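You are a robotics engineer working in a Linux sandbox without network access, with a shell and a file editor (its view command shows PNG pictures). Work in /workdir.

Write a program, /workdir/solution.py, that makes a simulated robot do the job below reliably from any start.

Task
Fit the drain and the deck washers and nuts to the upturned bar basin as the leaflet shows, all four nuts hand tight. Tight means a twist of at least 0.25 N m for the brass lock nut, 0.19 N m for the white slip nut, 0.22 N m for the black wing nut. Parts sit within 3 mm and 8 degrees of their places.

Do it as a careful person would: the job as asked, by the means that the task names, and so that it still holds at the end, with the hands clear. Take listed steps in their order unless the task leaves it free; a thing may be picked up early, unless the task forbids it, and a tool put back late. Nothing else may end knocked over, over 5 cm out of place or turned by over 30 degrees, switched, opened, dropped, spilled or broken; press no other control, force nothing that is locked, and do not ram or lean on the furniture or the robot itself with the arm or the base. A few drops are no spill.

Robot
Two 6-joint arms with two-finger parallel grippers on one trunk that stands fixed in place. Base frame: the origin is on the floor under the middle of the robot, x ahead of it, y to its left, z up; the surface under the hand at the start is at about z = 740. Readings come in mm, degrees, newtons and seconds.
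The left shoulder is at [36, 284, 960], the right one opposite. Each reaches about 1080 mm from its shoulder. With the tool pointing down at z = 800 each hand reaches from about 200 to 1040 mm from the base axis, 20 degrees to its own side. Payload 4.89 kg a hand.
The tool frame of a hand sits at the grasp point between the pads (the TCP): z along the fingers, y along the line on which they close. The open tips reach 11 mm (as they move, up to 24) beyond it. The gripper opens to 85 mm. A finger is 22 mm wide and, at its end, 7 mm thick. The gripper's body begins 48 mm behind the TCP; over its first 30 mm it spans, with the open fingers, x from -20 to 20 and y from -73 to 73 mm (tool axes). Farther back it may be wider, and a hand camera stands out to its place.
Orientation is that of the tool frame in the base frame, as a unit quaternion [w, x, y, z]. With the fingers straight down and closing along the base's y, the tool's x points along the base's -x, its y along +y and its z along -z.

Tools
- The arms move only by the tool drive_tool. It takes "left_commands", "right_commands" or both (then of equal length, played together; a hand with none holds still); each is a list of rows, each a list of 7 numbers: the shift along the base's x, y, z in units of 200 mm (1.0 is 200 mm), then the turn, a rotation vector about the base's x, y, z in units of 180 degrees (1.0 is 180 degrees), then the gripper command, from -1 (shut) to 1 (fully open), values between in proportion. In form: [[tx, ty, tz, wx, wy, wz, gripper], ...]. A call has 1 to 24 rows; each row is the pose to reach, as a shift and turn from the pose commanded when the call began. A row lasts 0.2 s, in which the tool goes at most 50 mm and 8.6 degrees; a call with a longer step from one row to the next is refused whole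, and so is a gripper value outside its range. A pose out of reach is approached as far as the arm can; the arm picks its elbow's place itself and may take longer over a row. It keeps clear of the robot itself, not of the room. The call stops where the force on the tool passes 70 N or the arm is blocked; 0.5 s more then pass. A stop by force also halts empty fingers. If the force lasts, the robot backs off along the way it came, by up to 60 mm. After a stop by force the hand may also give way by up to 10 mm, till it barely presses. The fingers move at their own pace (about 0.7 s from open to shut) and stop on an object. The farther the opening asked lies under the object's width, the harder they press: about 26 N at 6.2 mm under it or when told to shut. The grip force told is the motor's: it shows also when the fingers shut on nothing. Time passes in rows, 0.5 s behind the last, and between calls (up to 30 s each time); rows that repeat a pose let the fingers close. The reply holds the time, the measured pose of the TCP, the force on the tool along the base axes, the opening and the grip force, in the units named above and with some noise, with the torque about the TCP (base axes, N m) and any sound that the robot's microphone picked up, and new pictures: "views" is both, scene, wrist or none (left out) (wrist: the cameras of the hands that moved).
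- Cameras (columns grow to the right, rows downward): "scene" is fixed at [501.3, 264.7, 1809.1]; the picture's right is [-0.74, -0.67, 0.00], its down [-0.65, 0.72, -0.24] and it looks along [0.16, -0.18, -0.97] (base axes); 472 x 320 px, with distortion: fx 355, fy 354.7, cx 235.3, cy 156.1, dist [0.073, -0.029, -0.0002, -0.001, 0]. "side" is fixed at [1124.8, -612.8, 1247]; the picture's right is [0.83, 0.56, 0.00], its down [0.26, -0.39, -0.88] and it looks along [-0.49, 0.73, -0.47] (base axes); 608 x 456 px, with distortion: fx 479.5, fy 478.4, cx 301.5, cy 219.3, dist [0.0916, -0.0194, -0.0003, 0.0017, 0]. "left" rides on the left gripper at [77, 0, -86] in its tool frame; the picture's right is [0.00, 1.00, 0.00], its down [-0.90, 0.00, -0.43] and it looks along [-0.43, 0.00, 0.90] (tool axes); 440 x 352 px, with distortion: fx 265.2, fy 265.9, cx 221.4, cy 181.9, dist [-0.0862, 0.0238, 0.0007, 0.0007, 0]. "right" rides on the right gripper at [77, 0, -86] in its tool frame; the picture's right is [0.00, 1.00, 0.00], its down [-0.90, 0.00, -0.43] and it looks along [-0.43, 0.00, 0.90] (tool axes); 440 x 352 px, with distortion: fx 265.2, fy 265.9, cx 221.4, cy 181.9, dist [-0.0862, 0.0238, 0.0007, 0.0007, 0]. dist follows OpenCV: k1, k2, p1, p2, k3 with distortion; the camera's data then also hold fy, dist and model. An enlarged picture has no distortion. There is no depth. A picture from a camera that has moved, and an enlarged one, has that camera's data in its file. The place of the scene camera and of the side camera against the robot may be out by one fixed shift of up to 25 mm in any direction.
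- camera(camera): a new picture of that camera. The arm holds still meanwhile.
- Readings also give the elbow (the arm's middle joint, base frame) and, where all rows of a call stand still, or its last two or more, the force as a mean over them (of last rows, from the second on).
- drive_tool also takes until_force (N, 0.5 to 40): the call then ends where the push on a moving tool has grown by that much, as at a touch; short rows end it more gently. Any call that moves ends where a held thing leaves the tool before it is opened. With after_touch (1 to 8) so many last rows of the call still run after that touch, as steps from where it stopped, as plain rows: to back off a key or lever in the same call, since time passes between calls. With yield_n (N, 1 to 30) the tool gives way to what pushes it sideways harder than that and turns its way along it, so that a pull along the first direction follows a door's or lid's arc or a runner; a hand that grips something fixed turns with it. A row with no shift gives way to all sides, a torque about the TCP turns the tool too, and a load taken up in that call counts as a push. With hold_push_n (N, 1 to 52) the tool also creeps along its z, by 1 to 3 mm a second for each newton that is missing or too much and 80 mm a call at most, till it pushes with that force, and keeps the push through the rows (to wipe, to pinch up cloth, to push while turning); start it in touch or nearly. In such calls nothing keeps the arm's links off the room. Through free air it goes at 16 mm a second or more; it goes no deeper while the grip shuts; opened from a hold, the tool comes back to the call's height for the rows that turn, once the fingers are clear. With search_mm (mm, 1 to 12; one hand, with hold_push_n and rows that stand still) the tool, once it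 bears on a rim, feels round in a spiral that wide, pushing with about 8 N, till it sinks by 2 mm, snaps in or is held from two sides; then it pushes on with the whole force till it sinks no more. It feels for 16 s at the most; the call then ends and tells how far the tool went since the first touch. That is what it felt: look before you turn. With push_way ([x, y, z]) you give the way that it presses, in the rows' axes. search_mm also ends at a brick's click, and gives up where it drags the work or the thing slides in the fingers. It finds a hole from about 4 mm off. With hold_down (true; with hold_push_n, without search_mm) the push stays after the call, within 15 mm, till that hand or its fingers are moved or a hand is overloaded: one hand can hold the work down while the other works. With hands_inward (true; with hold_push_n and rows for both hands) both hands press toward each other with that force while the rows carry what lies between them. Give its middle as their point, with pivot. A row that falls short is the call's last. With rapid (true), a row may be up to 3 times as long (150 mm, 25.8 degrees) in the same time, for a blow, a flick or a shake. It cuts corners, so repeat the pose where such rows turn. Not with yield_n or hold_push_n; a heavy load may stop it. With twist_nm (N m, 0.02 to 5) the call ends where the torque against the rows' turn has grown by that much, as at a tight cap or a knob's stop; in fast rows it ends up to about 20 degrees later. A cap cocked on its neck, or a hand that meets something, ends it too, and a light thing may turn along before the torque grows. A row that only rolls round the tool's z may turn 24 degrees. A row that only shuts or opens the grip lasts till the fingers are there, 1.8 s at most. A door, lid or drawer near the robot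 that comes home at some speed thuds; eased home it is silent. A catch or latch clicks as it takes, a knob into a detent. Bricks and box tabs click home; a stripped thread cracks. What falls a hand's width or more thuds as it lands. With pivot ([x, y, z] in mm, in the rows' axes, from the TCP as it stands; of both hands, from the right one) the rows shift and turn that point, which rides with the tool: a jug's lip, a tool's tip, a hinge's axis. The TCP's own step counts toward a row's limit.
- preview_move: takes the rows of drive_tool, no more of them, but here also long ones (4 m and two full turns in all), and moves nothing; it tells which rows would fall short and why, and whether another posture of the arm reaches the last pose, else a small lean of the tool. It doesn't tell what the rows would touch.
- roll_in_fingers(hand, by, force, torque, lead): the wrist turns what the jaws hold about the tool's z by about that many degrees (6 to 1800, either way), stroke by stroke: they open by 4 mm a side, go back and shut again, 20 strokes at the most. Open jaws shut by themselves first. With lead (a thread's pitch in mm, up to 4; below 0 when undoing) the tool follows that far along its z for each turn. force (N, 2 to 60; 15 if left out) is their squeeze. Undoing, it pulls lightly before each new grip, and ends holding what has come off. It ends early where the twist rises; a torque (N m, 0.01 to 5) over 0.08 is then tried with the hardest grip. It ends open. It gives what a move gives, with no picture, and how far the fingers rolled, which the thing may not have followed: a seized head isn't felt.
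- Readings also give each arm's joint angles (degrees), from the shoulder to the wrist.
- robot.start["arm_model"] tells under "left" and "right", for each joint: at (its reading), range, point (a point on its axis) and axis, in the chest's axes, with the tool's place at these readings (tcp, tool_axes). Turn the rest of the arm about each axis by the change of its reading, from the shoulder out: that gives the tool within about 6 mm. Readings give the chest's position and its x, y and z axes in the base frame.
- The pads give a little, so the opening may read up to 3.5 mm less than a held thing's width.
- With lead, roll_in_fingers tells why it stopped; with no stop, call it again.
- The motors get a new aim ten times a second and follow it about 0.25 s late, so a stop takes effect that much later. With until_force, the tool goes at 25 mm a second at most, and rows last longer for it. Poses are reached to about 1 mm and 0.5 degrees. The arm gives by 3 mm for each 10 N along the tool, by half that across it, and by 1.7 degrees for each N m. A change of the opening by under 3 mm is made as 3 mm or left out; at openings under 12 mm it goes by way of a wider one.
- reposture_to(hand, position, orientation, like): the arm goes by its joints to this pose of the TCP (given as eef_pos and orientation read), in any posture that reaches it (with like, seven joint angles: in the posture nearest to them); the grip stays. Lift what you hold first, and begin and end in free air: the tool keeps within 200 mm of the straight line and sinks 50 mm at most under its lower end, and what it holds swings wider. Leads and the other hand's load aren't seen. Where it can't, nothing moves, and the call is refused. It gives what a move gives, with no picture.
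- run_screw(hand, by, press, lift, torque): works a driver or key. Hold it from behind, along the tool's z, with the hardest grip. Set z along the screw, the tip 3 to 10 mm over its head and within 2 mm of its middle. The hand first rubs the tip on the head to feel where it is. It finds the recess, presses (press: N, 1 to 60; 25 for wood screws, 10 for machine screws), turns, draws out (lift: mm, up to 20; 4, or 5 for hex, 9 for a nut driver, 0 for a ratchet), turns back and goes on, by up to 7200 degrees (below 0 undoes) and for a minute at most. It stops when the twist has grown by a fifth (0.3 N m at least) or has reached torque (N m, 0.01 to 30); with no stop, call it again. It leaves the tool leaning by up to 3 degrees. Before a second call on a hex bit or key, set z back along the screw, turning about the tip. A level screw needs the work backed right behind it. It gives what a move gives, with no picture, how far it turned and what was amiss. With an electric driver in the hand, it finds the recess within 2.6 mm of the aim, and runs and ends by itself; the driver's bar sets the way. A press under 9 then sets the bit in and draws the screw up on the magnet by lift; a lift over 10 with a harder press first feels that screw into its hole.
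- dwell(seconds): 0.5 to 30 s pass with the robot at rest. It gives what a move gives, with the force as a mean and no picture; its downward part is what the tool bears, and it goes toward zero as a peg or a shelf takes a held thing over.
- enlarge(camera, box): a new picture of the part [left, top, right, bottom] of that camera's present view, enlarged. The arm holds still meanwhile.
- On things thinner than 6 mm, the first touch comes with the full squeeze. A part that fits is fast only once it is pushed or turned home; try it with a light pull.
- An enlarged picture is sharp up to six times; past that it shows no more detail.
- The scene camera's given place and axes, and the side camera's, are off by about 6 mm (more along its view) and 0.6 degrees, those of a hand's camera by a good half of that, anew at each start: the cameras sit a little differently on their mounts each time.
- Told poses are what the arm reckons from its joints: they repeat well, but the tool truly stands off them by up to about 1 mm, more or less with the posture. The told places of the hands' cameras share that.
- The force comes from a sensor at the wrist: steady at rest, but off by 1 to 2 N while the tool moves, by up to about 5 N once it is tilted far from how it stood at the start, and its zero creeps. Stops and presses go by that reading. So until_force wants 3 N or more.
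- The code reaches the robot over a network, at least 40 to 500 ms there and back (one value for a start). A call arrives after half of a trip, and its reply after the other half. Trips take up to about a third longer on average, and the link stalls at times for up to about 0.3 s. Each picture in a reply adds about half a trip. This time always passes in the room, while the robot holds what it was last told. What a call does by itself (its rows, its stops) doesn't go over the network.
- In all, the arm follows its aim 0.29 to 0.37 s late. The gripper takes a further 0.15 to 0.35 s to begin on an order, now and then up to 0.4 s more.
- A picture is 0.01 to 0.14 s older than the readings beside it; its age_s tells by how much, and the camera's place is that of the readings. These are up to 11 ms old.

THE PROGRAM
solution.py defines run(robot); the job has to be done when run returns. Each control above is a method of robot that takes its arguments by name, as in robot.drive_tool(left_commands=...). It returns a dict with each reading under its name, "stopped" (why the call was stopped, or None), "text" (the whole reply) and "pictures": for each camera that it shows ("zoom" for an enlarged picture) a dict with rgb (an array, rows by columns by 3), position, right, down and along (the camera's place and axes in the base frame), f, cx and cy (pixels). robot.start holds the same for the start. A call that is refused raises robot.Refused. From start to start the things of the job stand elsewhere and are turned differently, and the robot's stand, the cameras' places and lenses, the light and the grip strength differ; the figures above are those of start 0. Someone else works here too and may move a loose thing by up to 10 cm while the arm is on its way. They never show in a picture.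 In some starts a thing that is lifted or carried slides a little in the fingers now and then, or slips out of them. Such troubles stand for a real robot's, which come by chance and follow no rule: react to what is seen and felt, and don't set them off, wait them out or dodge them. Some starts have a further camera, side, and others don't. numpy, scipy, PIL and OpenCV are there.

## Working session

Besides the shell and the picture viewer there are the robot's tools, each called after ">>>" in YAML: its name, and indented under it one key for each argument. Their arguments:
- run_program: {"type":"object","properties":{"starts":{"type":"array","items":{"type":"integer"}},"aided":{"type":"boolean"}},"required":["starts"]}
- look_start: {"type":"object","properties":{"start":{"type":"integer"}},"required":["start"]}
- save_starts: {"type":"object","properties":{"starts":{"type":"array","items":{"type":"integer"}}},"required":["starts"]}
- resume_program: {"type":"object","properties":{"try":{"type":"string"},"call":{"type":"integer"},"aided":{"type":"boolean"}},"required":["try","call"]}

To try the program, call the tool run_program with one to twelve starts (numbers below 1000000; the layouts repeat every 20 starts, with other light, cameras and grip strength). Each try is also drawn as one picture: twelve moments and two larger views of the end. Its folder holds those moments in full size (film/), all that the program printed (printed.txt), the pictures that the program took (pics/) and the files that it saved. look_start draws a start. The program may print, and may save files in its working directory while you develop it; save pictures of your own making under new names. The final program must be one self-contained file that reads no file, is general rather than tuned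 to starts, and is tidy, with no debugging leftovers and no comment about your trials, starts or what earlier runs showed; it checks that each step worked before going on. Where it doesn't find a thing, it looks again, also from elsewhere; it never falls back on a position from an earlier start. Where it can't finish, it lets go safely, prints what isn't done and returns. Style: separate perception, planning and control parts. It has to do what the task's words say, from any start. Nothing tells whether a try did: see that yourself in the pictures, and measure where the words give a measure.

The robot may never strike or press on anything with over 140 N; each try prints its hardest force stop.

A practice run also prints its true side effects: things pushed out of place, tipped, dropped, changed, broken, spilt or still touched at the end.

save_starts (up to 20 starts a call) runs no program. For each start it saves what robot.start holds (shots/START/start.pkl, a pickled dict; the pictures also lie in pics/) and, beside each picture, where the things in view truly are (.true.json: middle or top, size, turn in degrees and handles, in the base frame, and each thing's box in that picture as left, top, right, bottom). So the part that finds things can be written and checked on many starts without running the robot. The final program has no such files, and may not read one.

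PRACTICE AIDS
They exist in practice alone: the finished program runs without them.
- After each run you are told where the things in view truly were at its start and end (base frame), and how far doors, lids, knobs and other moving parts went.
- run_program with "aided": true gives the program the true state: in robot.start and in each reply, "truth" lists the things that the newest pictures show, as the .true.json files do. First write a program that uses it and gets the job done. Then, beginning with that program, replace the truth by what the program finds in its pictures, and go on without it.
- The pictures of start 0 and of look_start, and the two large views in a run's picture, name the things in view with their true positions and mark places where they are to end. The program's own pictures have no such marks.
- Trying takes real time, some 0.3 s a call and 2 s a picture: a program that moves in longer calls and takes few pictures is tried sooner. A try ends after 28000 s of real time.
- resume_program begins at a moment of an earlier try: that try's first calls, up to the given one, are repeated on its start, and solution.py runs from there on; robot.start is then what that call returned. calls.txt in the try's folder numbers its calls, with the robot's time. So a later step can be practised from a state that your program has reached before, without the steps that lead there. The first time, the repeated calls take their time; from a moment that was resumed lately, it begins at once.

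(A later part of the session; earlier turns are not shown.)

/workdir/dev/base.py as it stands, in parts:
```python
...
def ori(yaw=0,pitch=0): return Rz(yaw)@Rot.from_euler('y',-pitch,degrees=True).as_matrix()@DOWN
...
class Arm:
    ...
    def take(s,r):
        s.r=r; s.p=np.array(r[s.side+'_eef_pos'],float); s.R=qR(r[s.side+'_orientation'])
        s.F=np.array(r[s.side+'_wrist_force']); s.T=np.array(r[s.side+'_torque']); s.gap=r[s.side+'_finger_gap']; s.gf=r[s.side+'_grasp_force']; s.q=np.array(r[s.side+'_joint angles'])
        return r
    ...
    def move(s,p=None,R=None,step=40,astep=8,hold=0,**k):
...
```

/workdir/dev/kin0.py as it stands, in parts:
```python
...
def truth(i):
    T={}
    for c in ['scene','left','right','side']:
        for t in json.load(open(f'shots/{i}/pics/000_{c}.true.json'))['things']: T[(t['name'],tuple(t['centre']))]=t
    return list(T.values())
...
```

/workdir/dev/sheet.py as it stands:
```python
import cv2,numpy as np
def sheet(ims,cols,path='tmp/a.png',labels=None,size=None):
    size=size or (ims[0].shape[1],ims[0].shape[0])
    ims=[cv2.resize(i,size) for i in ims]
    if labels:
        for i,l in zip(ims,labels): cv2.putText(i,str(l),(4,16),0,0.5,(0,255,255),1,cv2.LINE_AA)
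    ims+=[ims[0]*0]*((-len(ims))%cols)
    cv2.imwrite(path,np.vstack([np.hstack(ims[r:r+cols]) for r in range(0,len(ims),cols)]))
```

>>> run_program:
  starts: [1]
  aided: true

```text
start 1: the program ran to its end; ended at 299 s after 177 calls; force stops 0; side effects: none; picture: runs/004_start1/film.png
truly, at the start (base frame, mm): upturned bar basin middle [730.0, 91.0, 822.0], turned -94.0 degrees; black drain gasket middle [600.0, 360.0, 754.0], turned -90.0 degrees; red friction ring middle [698.0, 358.0, 753.0], turned -88.0 degrees; white tailpiece washer middle [518.0, 303.0, 746.0], turned 131.0 degrees; chrome tailpiece middle [610.0, -204.0, 790.0], turned 140.0 degrees; steel deck washer middle [608.0, -130.0, 753.0], turned -90.0 degrees; steel deck washer middle [676.0, -130.0, 753.0], turned -90.0 degrees; brass lock nut middle [779.0, 513.0, 746.0], turned 179.0 degrees; white slip nut middle [633.0, -337.0, 748.0], turned -139.0 degrees; black wing nut middle [620.0, 507.0, 758.0], turned 54.0 degrees; black wing nut middle [748.0, -233.0, 758.0], turned -131.0 degrees
truly, at the end (base frame, mm): upturned bar basin middle [730.0, 91.0, 822.0], turned -94.0 degrees; black drain gasket middle [600.0, 360.0, 754.0], turned -90.0 degrees; red friction ring middle [698.0, 358.0, 753.0], turned -88.0 degrees; white tailpiece washer middle [518.0, 303.0, 746.0], turned 131.0 degrees; chrome tailpiece middle [610.0, -204.0, 790.0], turned 140.0 degrees; steel deck washer middle [608.0, -130.0, 753.0], turned -90.0 degrees; steel deck washer middle [676.0, -130.0, 753.0], turned -90.0 degrees; brass lock nut middle [779.0, 513.0, 746.0], turned 179.0 degrees; white slip nut middle [633.0, -337.0, 748.0], turned -139.0 degrees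; black wing nut middle [620.0, 507.0, 758.0], turned 54.0 degrees; black wing nut middle [748.0, -233.0, 758.0], turned -131.0 degrees
gask err [-0.2 -0.4 -0.1]
gask err [ 0.5628336  -0.26326978  0.3       ]
gask err [-0.3371664   0.86326978 -0.1       ]
gask err [ 0.06079088 -0.3        -0.18678072]
gask err [0.57708252 0.1        0.25971899]
red err [-0.6  0.   0.2]
red err [-0.0371664  -0.06326978 -0.4       ]
red err [-0.0371664  -0.43673022 -0.2       ]
red err [0.46079088 0.6        0.51321928]
red err [-0.42291748 -0.3        -0.34028101]
tpw err [-0.2  0.2  0.2]
tpw err [-0.2371664  -0.26326978  0.1       ]
tpw err [-0.3371664   0.56326978  0.3       ]
tpw err [ 1.06079088 -0.6        -0.08678072]
tpw err [-1.22291748  0.6        -0.74028101]
wing err [ 0.4 -0.3  0.7]
wing err [ 0.5628336  -0.16326978 -0.2       ]
wing err [-0.6371664   0.16326978 -0.5       ]
wing err [0.06079088 0.1        0.61321928]
wing err [ 0.17708252 -0.7        -0.54028101]
lock err [-0.5  0.6  0.4]
lock err [ 0.6628336   0.03673022 -0.1       ]
lock err [-0.6371664   0.16326978 -0.3       ]
lock err [ 0.06079088 -0.4         0.21321928]
lock err [ 0.17708252  0.1        -0.04028101]
drain err [-0.1 -0.4  0.1]
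drain err [0.0628336  0.03673022 0.1       ]
drain err [-0.4371664   0.36326978  0.3       ]
drain err [0.06079088 0.1        0.31321928]
drain err [-17.02291748  -0.1          3.25971899]
dw err [0.1  0.   0.72]
dw err [ 0.34295658 -0.1713098   0.12      ]
dw err [ 0.34295658  0.2713098  -0.28      ]
dw err [-0.02168044 -0.1         0.34324815]
slip err [ 0.2  0.3 -0.1]
slip err [-0.6371664   0.33673022  0.1       ]
slip err [ 0.2628336  -0.23673022 -0.6       ]
slip err [-0.13920912 -0.3        -0.48678072]
slip err [-0.42291748  0.3        -0.44028101]
tp err [1.  0.3 0.2]
tp err [-0.4371664   0.03673022  0.3       ]
tp err [ 0.0628336   0.16326978 -0.6       ]
tp err [-0.13920912 -0.6        -0.18678072]
drain err [-0.6 -0.1 -0.4]
drain err [-0.8371664  -0.86326978  0.2       ]
drain err [0.5628336  0.96326978 0.6       ]
drain err [ 0.96079088  0.         -0.38678072]
shank0 err [-0.3   0.3  -0.38]
shank0 err [-0.55704342  0.6286902   0.62      ]
shank0 err [ 0.04295658 -0.0286902   0.12      ]
shank0 err [0.27831956 0.6        0.34324815]
shank1 err [ 1.2  -0.1  -0.48]
shank1 err [0.14295658 0.4286902  0.12      ]
shank1 err [-0.85704342  0.2713098   0.02      ]
shank1 err [ 0.27831956  0.7        -0.55675185]
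side_drain err [ 0.05127663  1.01416332 -0.12140288]
side_basin err [ 0.3        -0.00177955  0.05365933]
top_basin err [ 0.60234599  0.         -0.53916229]
```

```bash
cd /workdir; cat > dev/fit0.py <<'E'
import numpy as np, pickle, sys, cv2
sys.path.insert(0,'dev')
from base import *
from sheet import sheet
from scipy.optimize import least_squares
from scipy.ndimage import gaussian_filter1d
P=pickle.load(open('runs/004_start1/pics.pkl','rb'))
def cam(pic,corr=np.zeros(6)):
    R=np.array([pic['right'],pic['down'],pic['along']]); u,_,vt=np.linalg.svd(R); R=u@vt
    return pic['position']+R.T@corr[:3], cv2.Rodrigues(np.radians(corr[3:]))[0]@R
def proj(pic,X,corr=np.zeros(6)):
    c,R=cam(pic,corr); v=(X-c)@R.T
    return v[...,:2]/v[...,2:]*pic['f']+[pic['cx'],pic['cy']]
def back(pic,uv,z,corr=np.zeros(6)):
    c,R=cam(pic,corr); d=np.c_[(np.atleast_2d(uv)-[pic['cx'],pic['cy']])/pic['f'],np.ones(len(np.atleast_2d(uv)))]@R
    return c+d*((z-c[2])/d[:,2:])
if __name__=='__main__':
    ims=[np.ascontiguousarray(p[3]['rgb'][:,:,::-1]) for p in P]
    sel=[0,3,10,11,13,15,16,18,20,23,25,26,28,30,33,34,37,39,42,47,50]
    sheet([ims[i] for i in sel]+ims[55:58],6,labels=[f'{i} {P[i][1]}' for i in sel+[55,56,57]],size=(330,264))
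    sheet(ims[55:],3,'tmp/b.png',size=(660,528))
E
python3 dev/fit0.py
```

```text
(no output)
```

View /workdir/tmp/a.png

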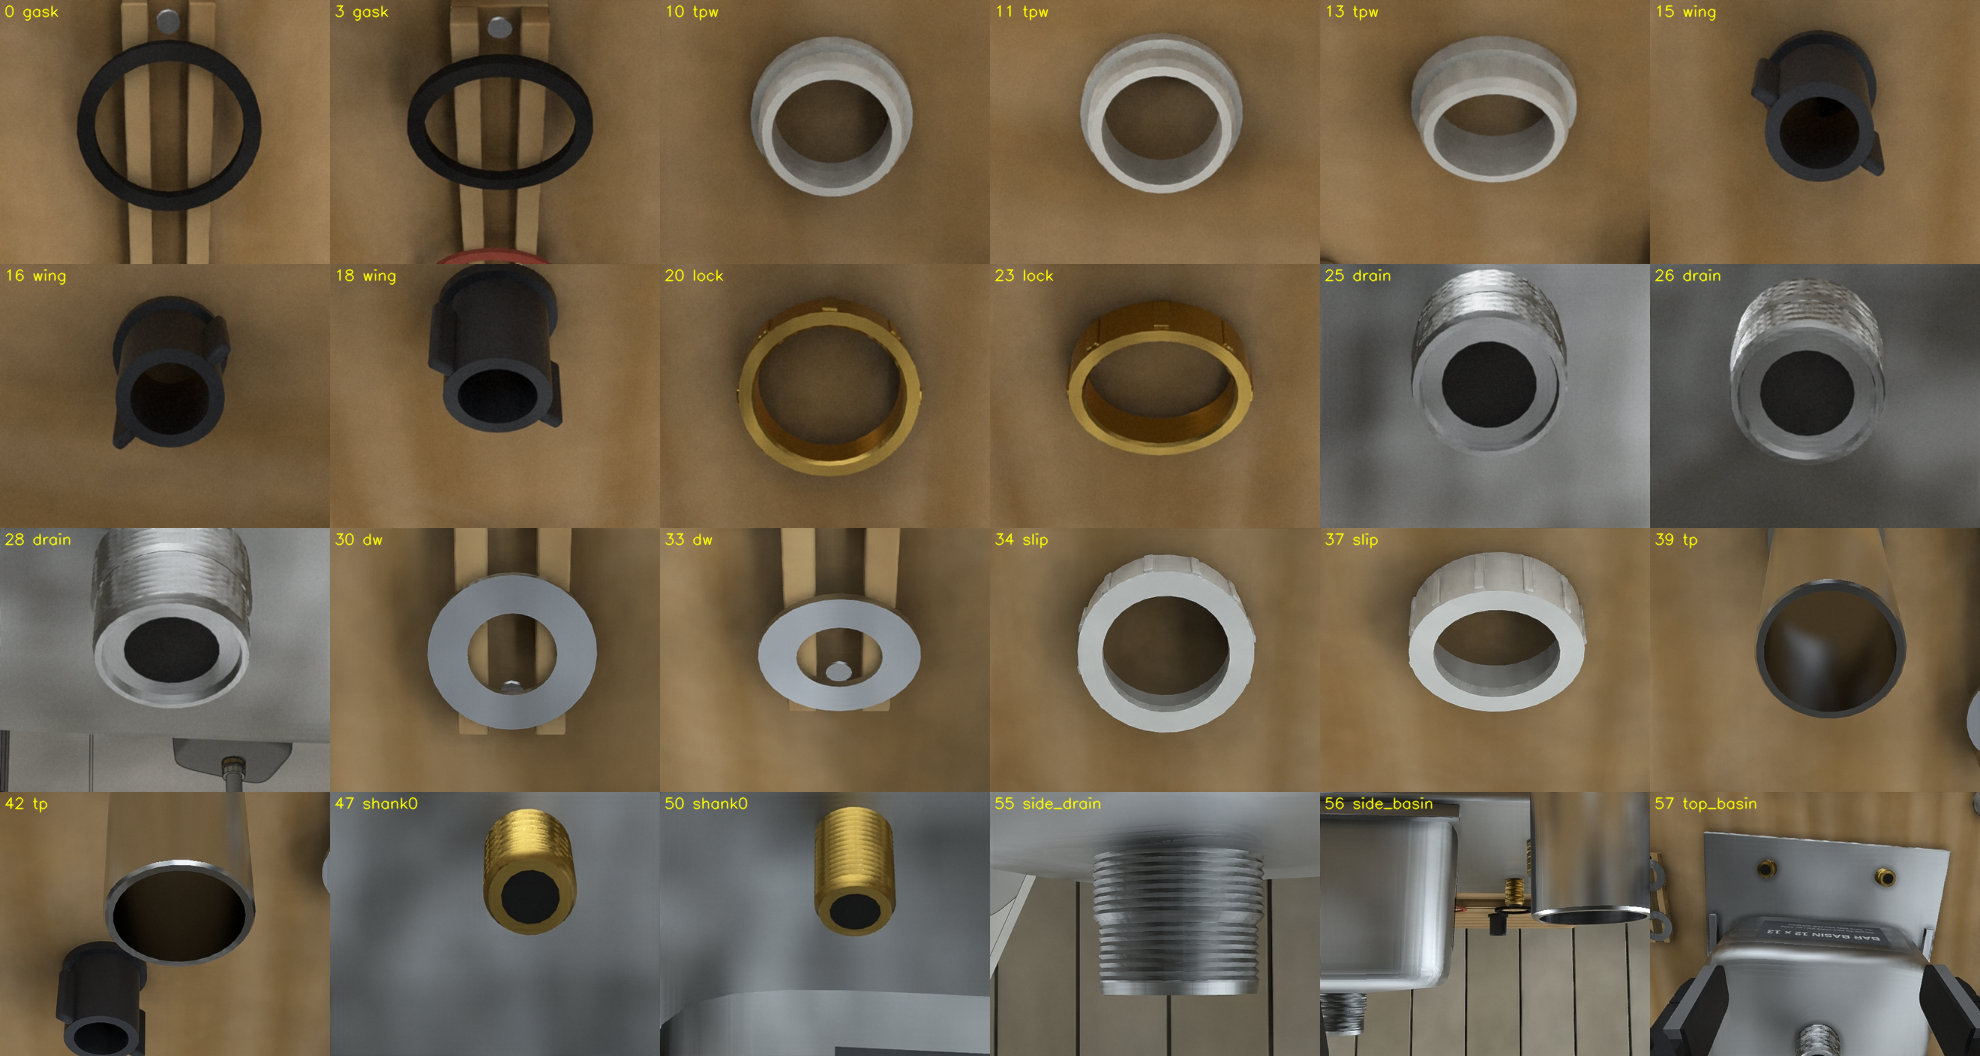

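View /workdir/tmp/b.png

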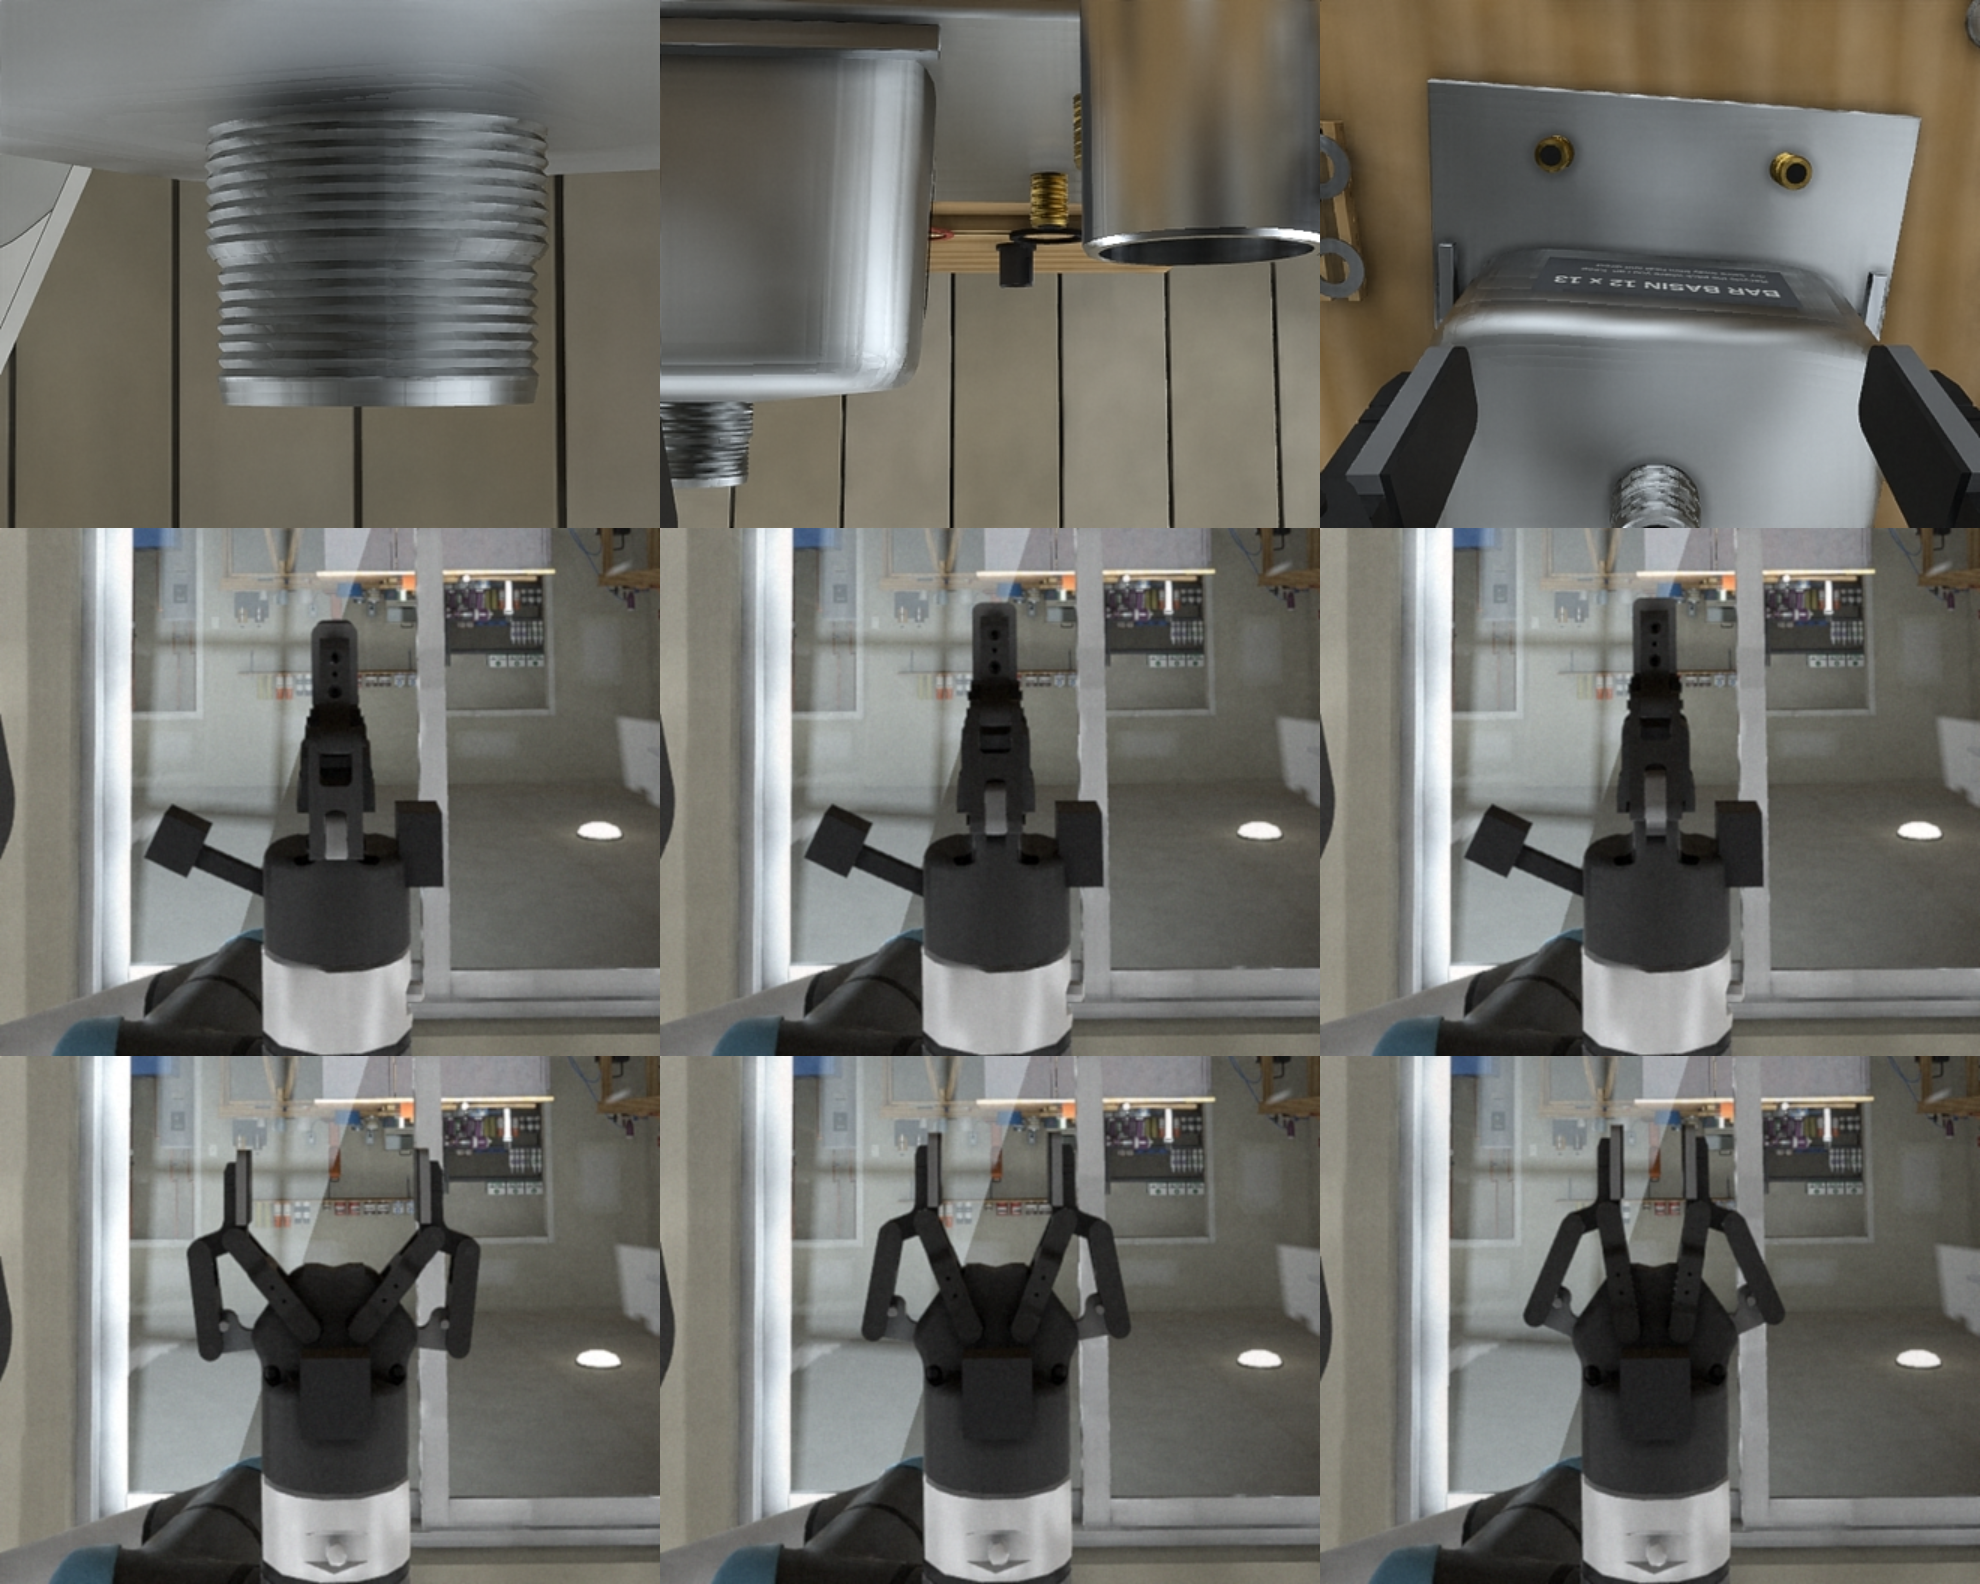

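```bash
cd /workdir; cat > dev/fit1.py <<'E'
from fit0 import *
M={'gask':[(29,0),(23.5,0)],'red':[(29,0),(23.5,0)],'tpw':[(15.7,0),(13,0)],'wing':[(15,0),(11,0)],'lock':[(28,0),(23.5,0)],'drain':[(13,0)],'dw':[(21,0),(11.2,0)],'slip':[(26,0),(18.7,0)],'tp':[(18.3,0),(16.7,0)],'shank0':[(6.5,0)],'shank1':[(6.5,0)]}
TH=np.linspace(0,2*np.pi,120,endpoint=False); U=np.c_[np.cos(TH),np.sin(TH),0*TH]; TN=np.c_[-np.sin(TH),np.cos(TH),0*TH]
def grad(pic):
    im=cv2.GaussianBlur(np.sqrt(pic['rgb'].astype(np.float32)+4),(0,0),1.2)
    return cv2.Sobel(im,cv2.CV_32F,1,0)/8,cv2.Sobel(im,cv2.CV_32F,0,1)/8
def samp(G,q,n):
    x=q[...,0].astype(np.float32); y=q[...,1].astype(np.float32)
    g=cv2.remap(G[0],x,y,1)*n[...,0:1]+cv2.remap(G[1],x,y,1)*n[...,1:2]
    return np.linalg.norm(g,axis=-1)
def curve(pic,C,r,corr):
    q=proj(pic,C+r*U,corr); t=proj(pic,C+r*U+.01*TN,corr)-q; t/=np.linalg.norm(t,axis=1)[:,None]
    return q,np.c_[t[:,1],-t[:,0]]
def coarse(pic,G,C,m):
    best=(-1,None)
    cs=[curve(pic,C,r,np.zeros(6)) for r,_ in m]; q=np.vstack([c[0] for c in cs]); n=np.vstack([c[1] for c in cs]); c0=q.mean(0)
    sh=np.mgrid[-60:61:2,-60:61:2].reshape(2,-1).T
    for sc in (.97,.985,1,1.015,1.03):
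        s=np.minimum(samp(G,(q-c0)[None]*sc+c0+sh[:,None],n[None]),.12).mean(1); i=s.argmax()
        if s[i]>best[0]: best=(s[i],sh[i],sc)
    return best[1],best[2],c0
def snap(G,q,n,w):
    d=np.arange(-w,w+.01,.5); s=samp(G,q[:,None]+d[None,:,None]*n[:,None],n[:,None]); i=s.argmax(1); ok=(i>0)&(i<len(d)-1)&(s.max(1)>.03); i=np.clip(i,1,len(d)-2); k=np.arange(len(q))
    a,b,c=s[k,i-1],s[k,i],s[k,i+1]; o=d[i]+.25*(a-c)/np.minimum(a-2*b+c,-1e-9)
    return q+o[:,None]*n,ok
obs=[]
for side,name,t,pic,*_ in P:
    if name not in M: continue
    G=grad(pic); C=np.array(t,float); sh,sc,c0=coarse(pic,G,C,M[name]); E=[]
    for r,_ in M[name]:
        q,n=curve(pic,C,r,np.zeros(6)); e,ok=snap(G,(q-c0)*sc+c0+sh,n,4); E.append((e,n,ok))
    obs.append([side,name,pic,G,E,C])
keys=sorted({(o[0],o[1]) for o in obs}); names=sorted(M)
def unpack(x):
    co={'left':x[:6],'right':x[6:12]}; Cs={k:x[12+3*i:15+3*i] for i,k in enumerate(keys)}; j=12+3*len(keys); rs={}
    for n in names: rs[n]=x[j:j+len(M[n])]; j+=len(M[n])
    return co,Cs,rs
x=np.r_[np.zeros(12),np.concatenate([next(o[5] for o in obs if (o[0],o[1])==k) for k in keys]),np.concatenate([[r for r,_ in M[n]] for n in names])]
def res(x,split=False):
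    co,Cs,rs=unpack(x); out=[]
    for side,name,pic,G,E,_ in obs:
        out.append(np.concatenate([(((proj(pic,Cs[side,name]+r*U,co[side])-e)*n).sum(1))[ok] for r,(e,n,ok) in zip(rs[name],E)]))
    return out if split else np.concatenate(out)
for it in range(3):
    x=least_squares(res,x,loss='cauchy' if it else 'soft_l1',f_scale=1.,max_nfev=15).x
    co,Cs,rs=unpack(x)
    for o in obs:
        o[4]=[]
        for r in rs[o[1]]:
            q,n=curve(o[2],Cs[o[0],o[1]],r,co[o[0]]); e,ok=snap(o[3],q,n,3.5); o[4].append((e,n,ok))
np.set_printoptions(precision=2,suppress=True,linewidth=200)
print(co)
for k in keys: print(k,Cs[k],rs[k[1]],np.array([np.median(abs(r)) for o,r in zip(obs,res(x,True)) if (o[0],o[1])==k]))
pickle.dump(co,open('tmp/co1.pkl','wb'))
E
cd dev; ln -sf ../runs runs; ln -sf ../tmp tmp; ln -sf ../shots shots; time python3 fit1.py
```

```text
{'left': array([-0.47, -0.53, -7.68,  0.  ,  0.08, -0.39]), 'right': array([-3.21,  3.73, -2.75, -0.37, -0.08, -0.07])}
('left', 'drain') [772.    88.44 902.77] [13.08] [0.85 0.21 0.23 0.43 0.36]
('left', 'gask') [600.06 360.43 757.41] [29.43 23.78] [0.51 0.54 0.46 0.49 0.52]
('left', 'lock') [779.43 513.26 754.68] [28.88 24.74] [0.56 0.69 0.39 0.61 0.49]
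('left', 'red') [698.33 357.84 755.77] [29.38 23.85] [0.83 0.35 0.39 0.35 0.39]
('left', 'tpw') [518.5  303.68 753.76] [15.23 13.06] [0.98 0.36 0.28 0.27 0.4 ]
('left', 'wing') [620.16 506.98 777.59] [15.22 11.02] [0.21 0.27 0.2  0.23 0.58]
('right', 'drain') [772.32  88.48 902.34] [13.08] [0.21 0.43 0.42 0.56]
('right', 'dw') [ 677.18 -129.21  754.57] [21.2  11.21] [0.17 0.43 0.42 0.56]
('right', 'shank0') [600.43  26.28 776.71] [6.51] [0.22 0.16 0.17 0.27]
('right', 'shank1') [611.54 176.05 776.93] [6.51] [1.2  0.59 0.64 0.17]
('right', 'slip') [ 633.98 -336.94  757.9 ] [27.3  19.63] [0.58 0.24 0.3  0.26 0.5 ]
('right', 'tp') [ 610.54 -203.66  841.  ] [18.58 16.58] [0.14 0.25 0.18 0.42]
real	0m24.789s
user	0m27.784s
sys	0m1.736s
```

```bash
cd /workdir/dev; sed -e 's/return out if split else np.concatenate(out)/return out if split else np.concatenate(out+[np.repeat([rs["gask"][0]-29,rs["red"][0]-29,rs["dw"][0]-21,rs["wing"][0]-15],300)*10])/' fit1.py > fit2.py; python3 fit2.py
cat > m1.py <<'E'
from fit0 import *
co=pickle.load(open('tmp/co1.pkl','rb'))
np.set_printoptions(precision=1,suppress=True,linewidth=200)
def onplane(i,uv,p0,n,sc=660/440):
    side,_,_,pic=P[i][:4]; c,R=cam(pic,co[side]); uv=np.array(uv,float)/sc
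    d=np.c_[(uv-[pic['cx'],pic['cy']])/pic['f'],np.ones(len(uv))]@R
    return c+d*(((np.array(p0)-c)@n)/(d@n))[:,None]
print('side drain',onplane(55,[(207,140),(548,140),(208,245),(548,245),(219,285),(538,285),(219,380),(538,380),(223,404),(535,404)],[772,88.5,900],np.array([0,1,0.])))
print('side basin',onplane(56,[(276,80),(273,200),(260,340),(240,385),(100,400),(2,402),(90,487)],[772,88.5,900],np.array([0,1,0.])))
E
python3 m1.py
```

```text
{'left': array([-0.5 , -0.4 , -4.75, -0.03,  0.06, -0.4 ]), 'right': array([-3.13,  3.71, -0.2 , -0.37, -0.07, -0.05])}
('left', 'drain') [772.02  88.43 902.75] [12.91] [0.95 0.19 0.29 0.42 0.5 ]
('left', 'gask') [600.05 360.43 757.38] [29.   23.43] [0.53 0.6  0.46 0.48 0.47]
('left', 'lock') [779.42 513.27 754.65] [28.48 24.4 ] [0.55 0.65 0.37 0.55 0.48]
('left', 'red') [698.32 357.84 755.71] [29.   23.51] [0.86 0.41 0.41 0.4  0.41]
('left', 'tpw') [518.49 303.67 753.74] [15.02 12.88] [1.04 0.37 0.26 0.29 0.44]
('left', 'wing') [620.16 506.99 777.57] [15.   10.87] [0.2  0.25 0.19 0.18 0.6 ]
('right', 'drain') [772.36  88.47 902.33] [12.91] [0.24 0.4  0.48 0.57]
('right', 'dw') [ 677.18 -129.21  754.51] [21.   11.11] [0.17 0.44 0.4  0.57]
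('right', 'shank0') [600.47  26.24 776.64] [6.45] [0.22 0.15 0.16 0.25]
('right', 'shank1') [611.56 176.07 776.86] [6.44] [1.39 0.53 0.64 0.23]
('right', 'slip') [ 633.97 -336.93  757.85] [26.97 19.39] [0.56 0.25 0.29 0.24 0.49]
('right', 'tp') [ 610.54 -203.66  840.97] [18.36 16.38] [0.15 0.28 0.18 0.4 ]
side drain [[799.9  88.5 868.6]
 [747.6  88.5 871.6]
 [799.6  88.5 883.4]
 [747.7  88.5 885.1]
 [797.8  88.5 889.1]
 [749.1  88.5 890.1]
 [797.7  88.5 902.4]
 [749.2  88.5 902.2]
 [797.   88.5 905.7]
 [749.6  88.5 905.3]]
side basin [[669.7  88.5 721.7]
 [670.4  88.5 778.2]
 [675.4  88.5 842.1]
 [684.   88.5 862.2]
 [746.3  88.5 869.2]
 [790.   88.5 870.4]
 [749.4  88.5 907.3]]
```

```bash
cd /workdir; cat > dev/e3.py <<'E'
def run(robot):
    L=Arm(robot,'left'); Rr=Arm(robot,'right')
    pics=[]; truth={}
    def patch(a,t,pitch):
        R=ori(0,pitch); d=Rot.from_euler('y',-(14.5+pitch),degrees=True).apply([0,0,-1.])
        p=np.array(t)-410*d-R@np.array([77,0,-86.])
        a.move(p,R)
        r=robot.enlarge(camera=a.side,box=[96,30,346,230])
        for th in r['truth']: truth[th['name'],tuple(th['centre'])]=th
        pics.append((a.side,t,r['pictures']['zoom'],a.p,a.R,a.q,a.p-p))
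    Rr.move([430,-400,1100])
    for t,pi in (([590,160,750],0),([860,160,750],8),([860,470,750],8),([590,470,750],0)): patch(L,t,pi)
    L.move([430,400,1100],ori())
    for t,pi in (([590,-470,750],0),([860,-470,750],8),([860,-160,750],8),([590,-160,750],0)): patch(Rr,t,pi)
    g=Rr.p+[3,-4,5]
    for i in range(4):
        Rr.move(g); print((Rr.p-g).round(2),end=' ')
    r=robot.dwell(seconds=1); Rr.take(r); print((Rr.p-g).round(2), np.abs([p[-1] for p in pics]).max())
    pickle.dump((pics,list(truth.values())),open('pics.pkl','wb'))
E
cat dev/base.py dev/e3.py > solution.py
```

```text
(no output)
```

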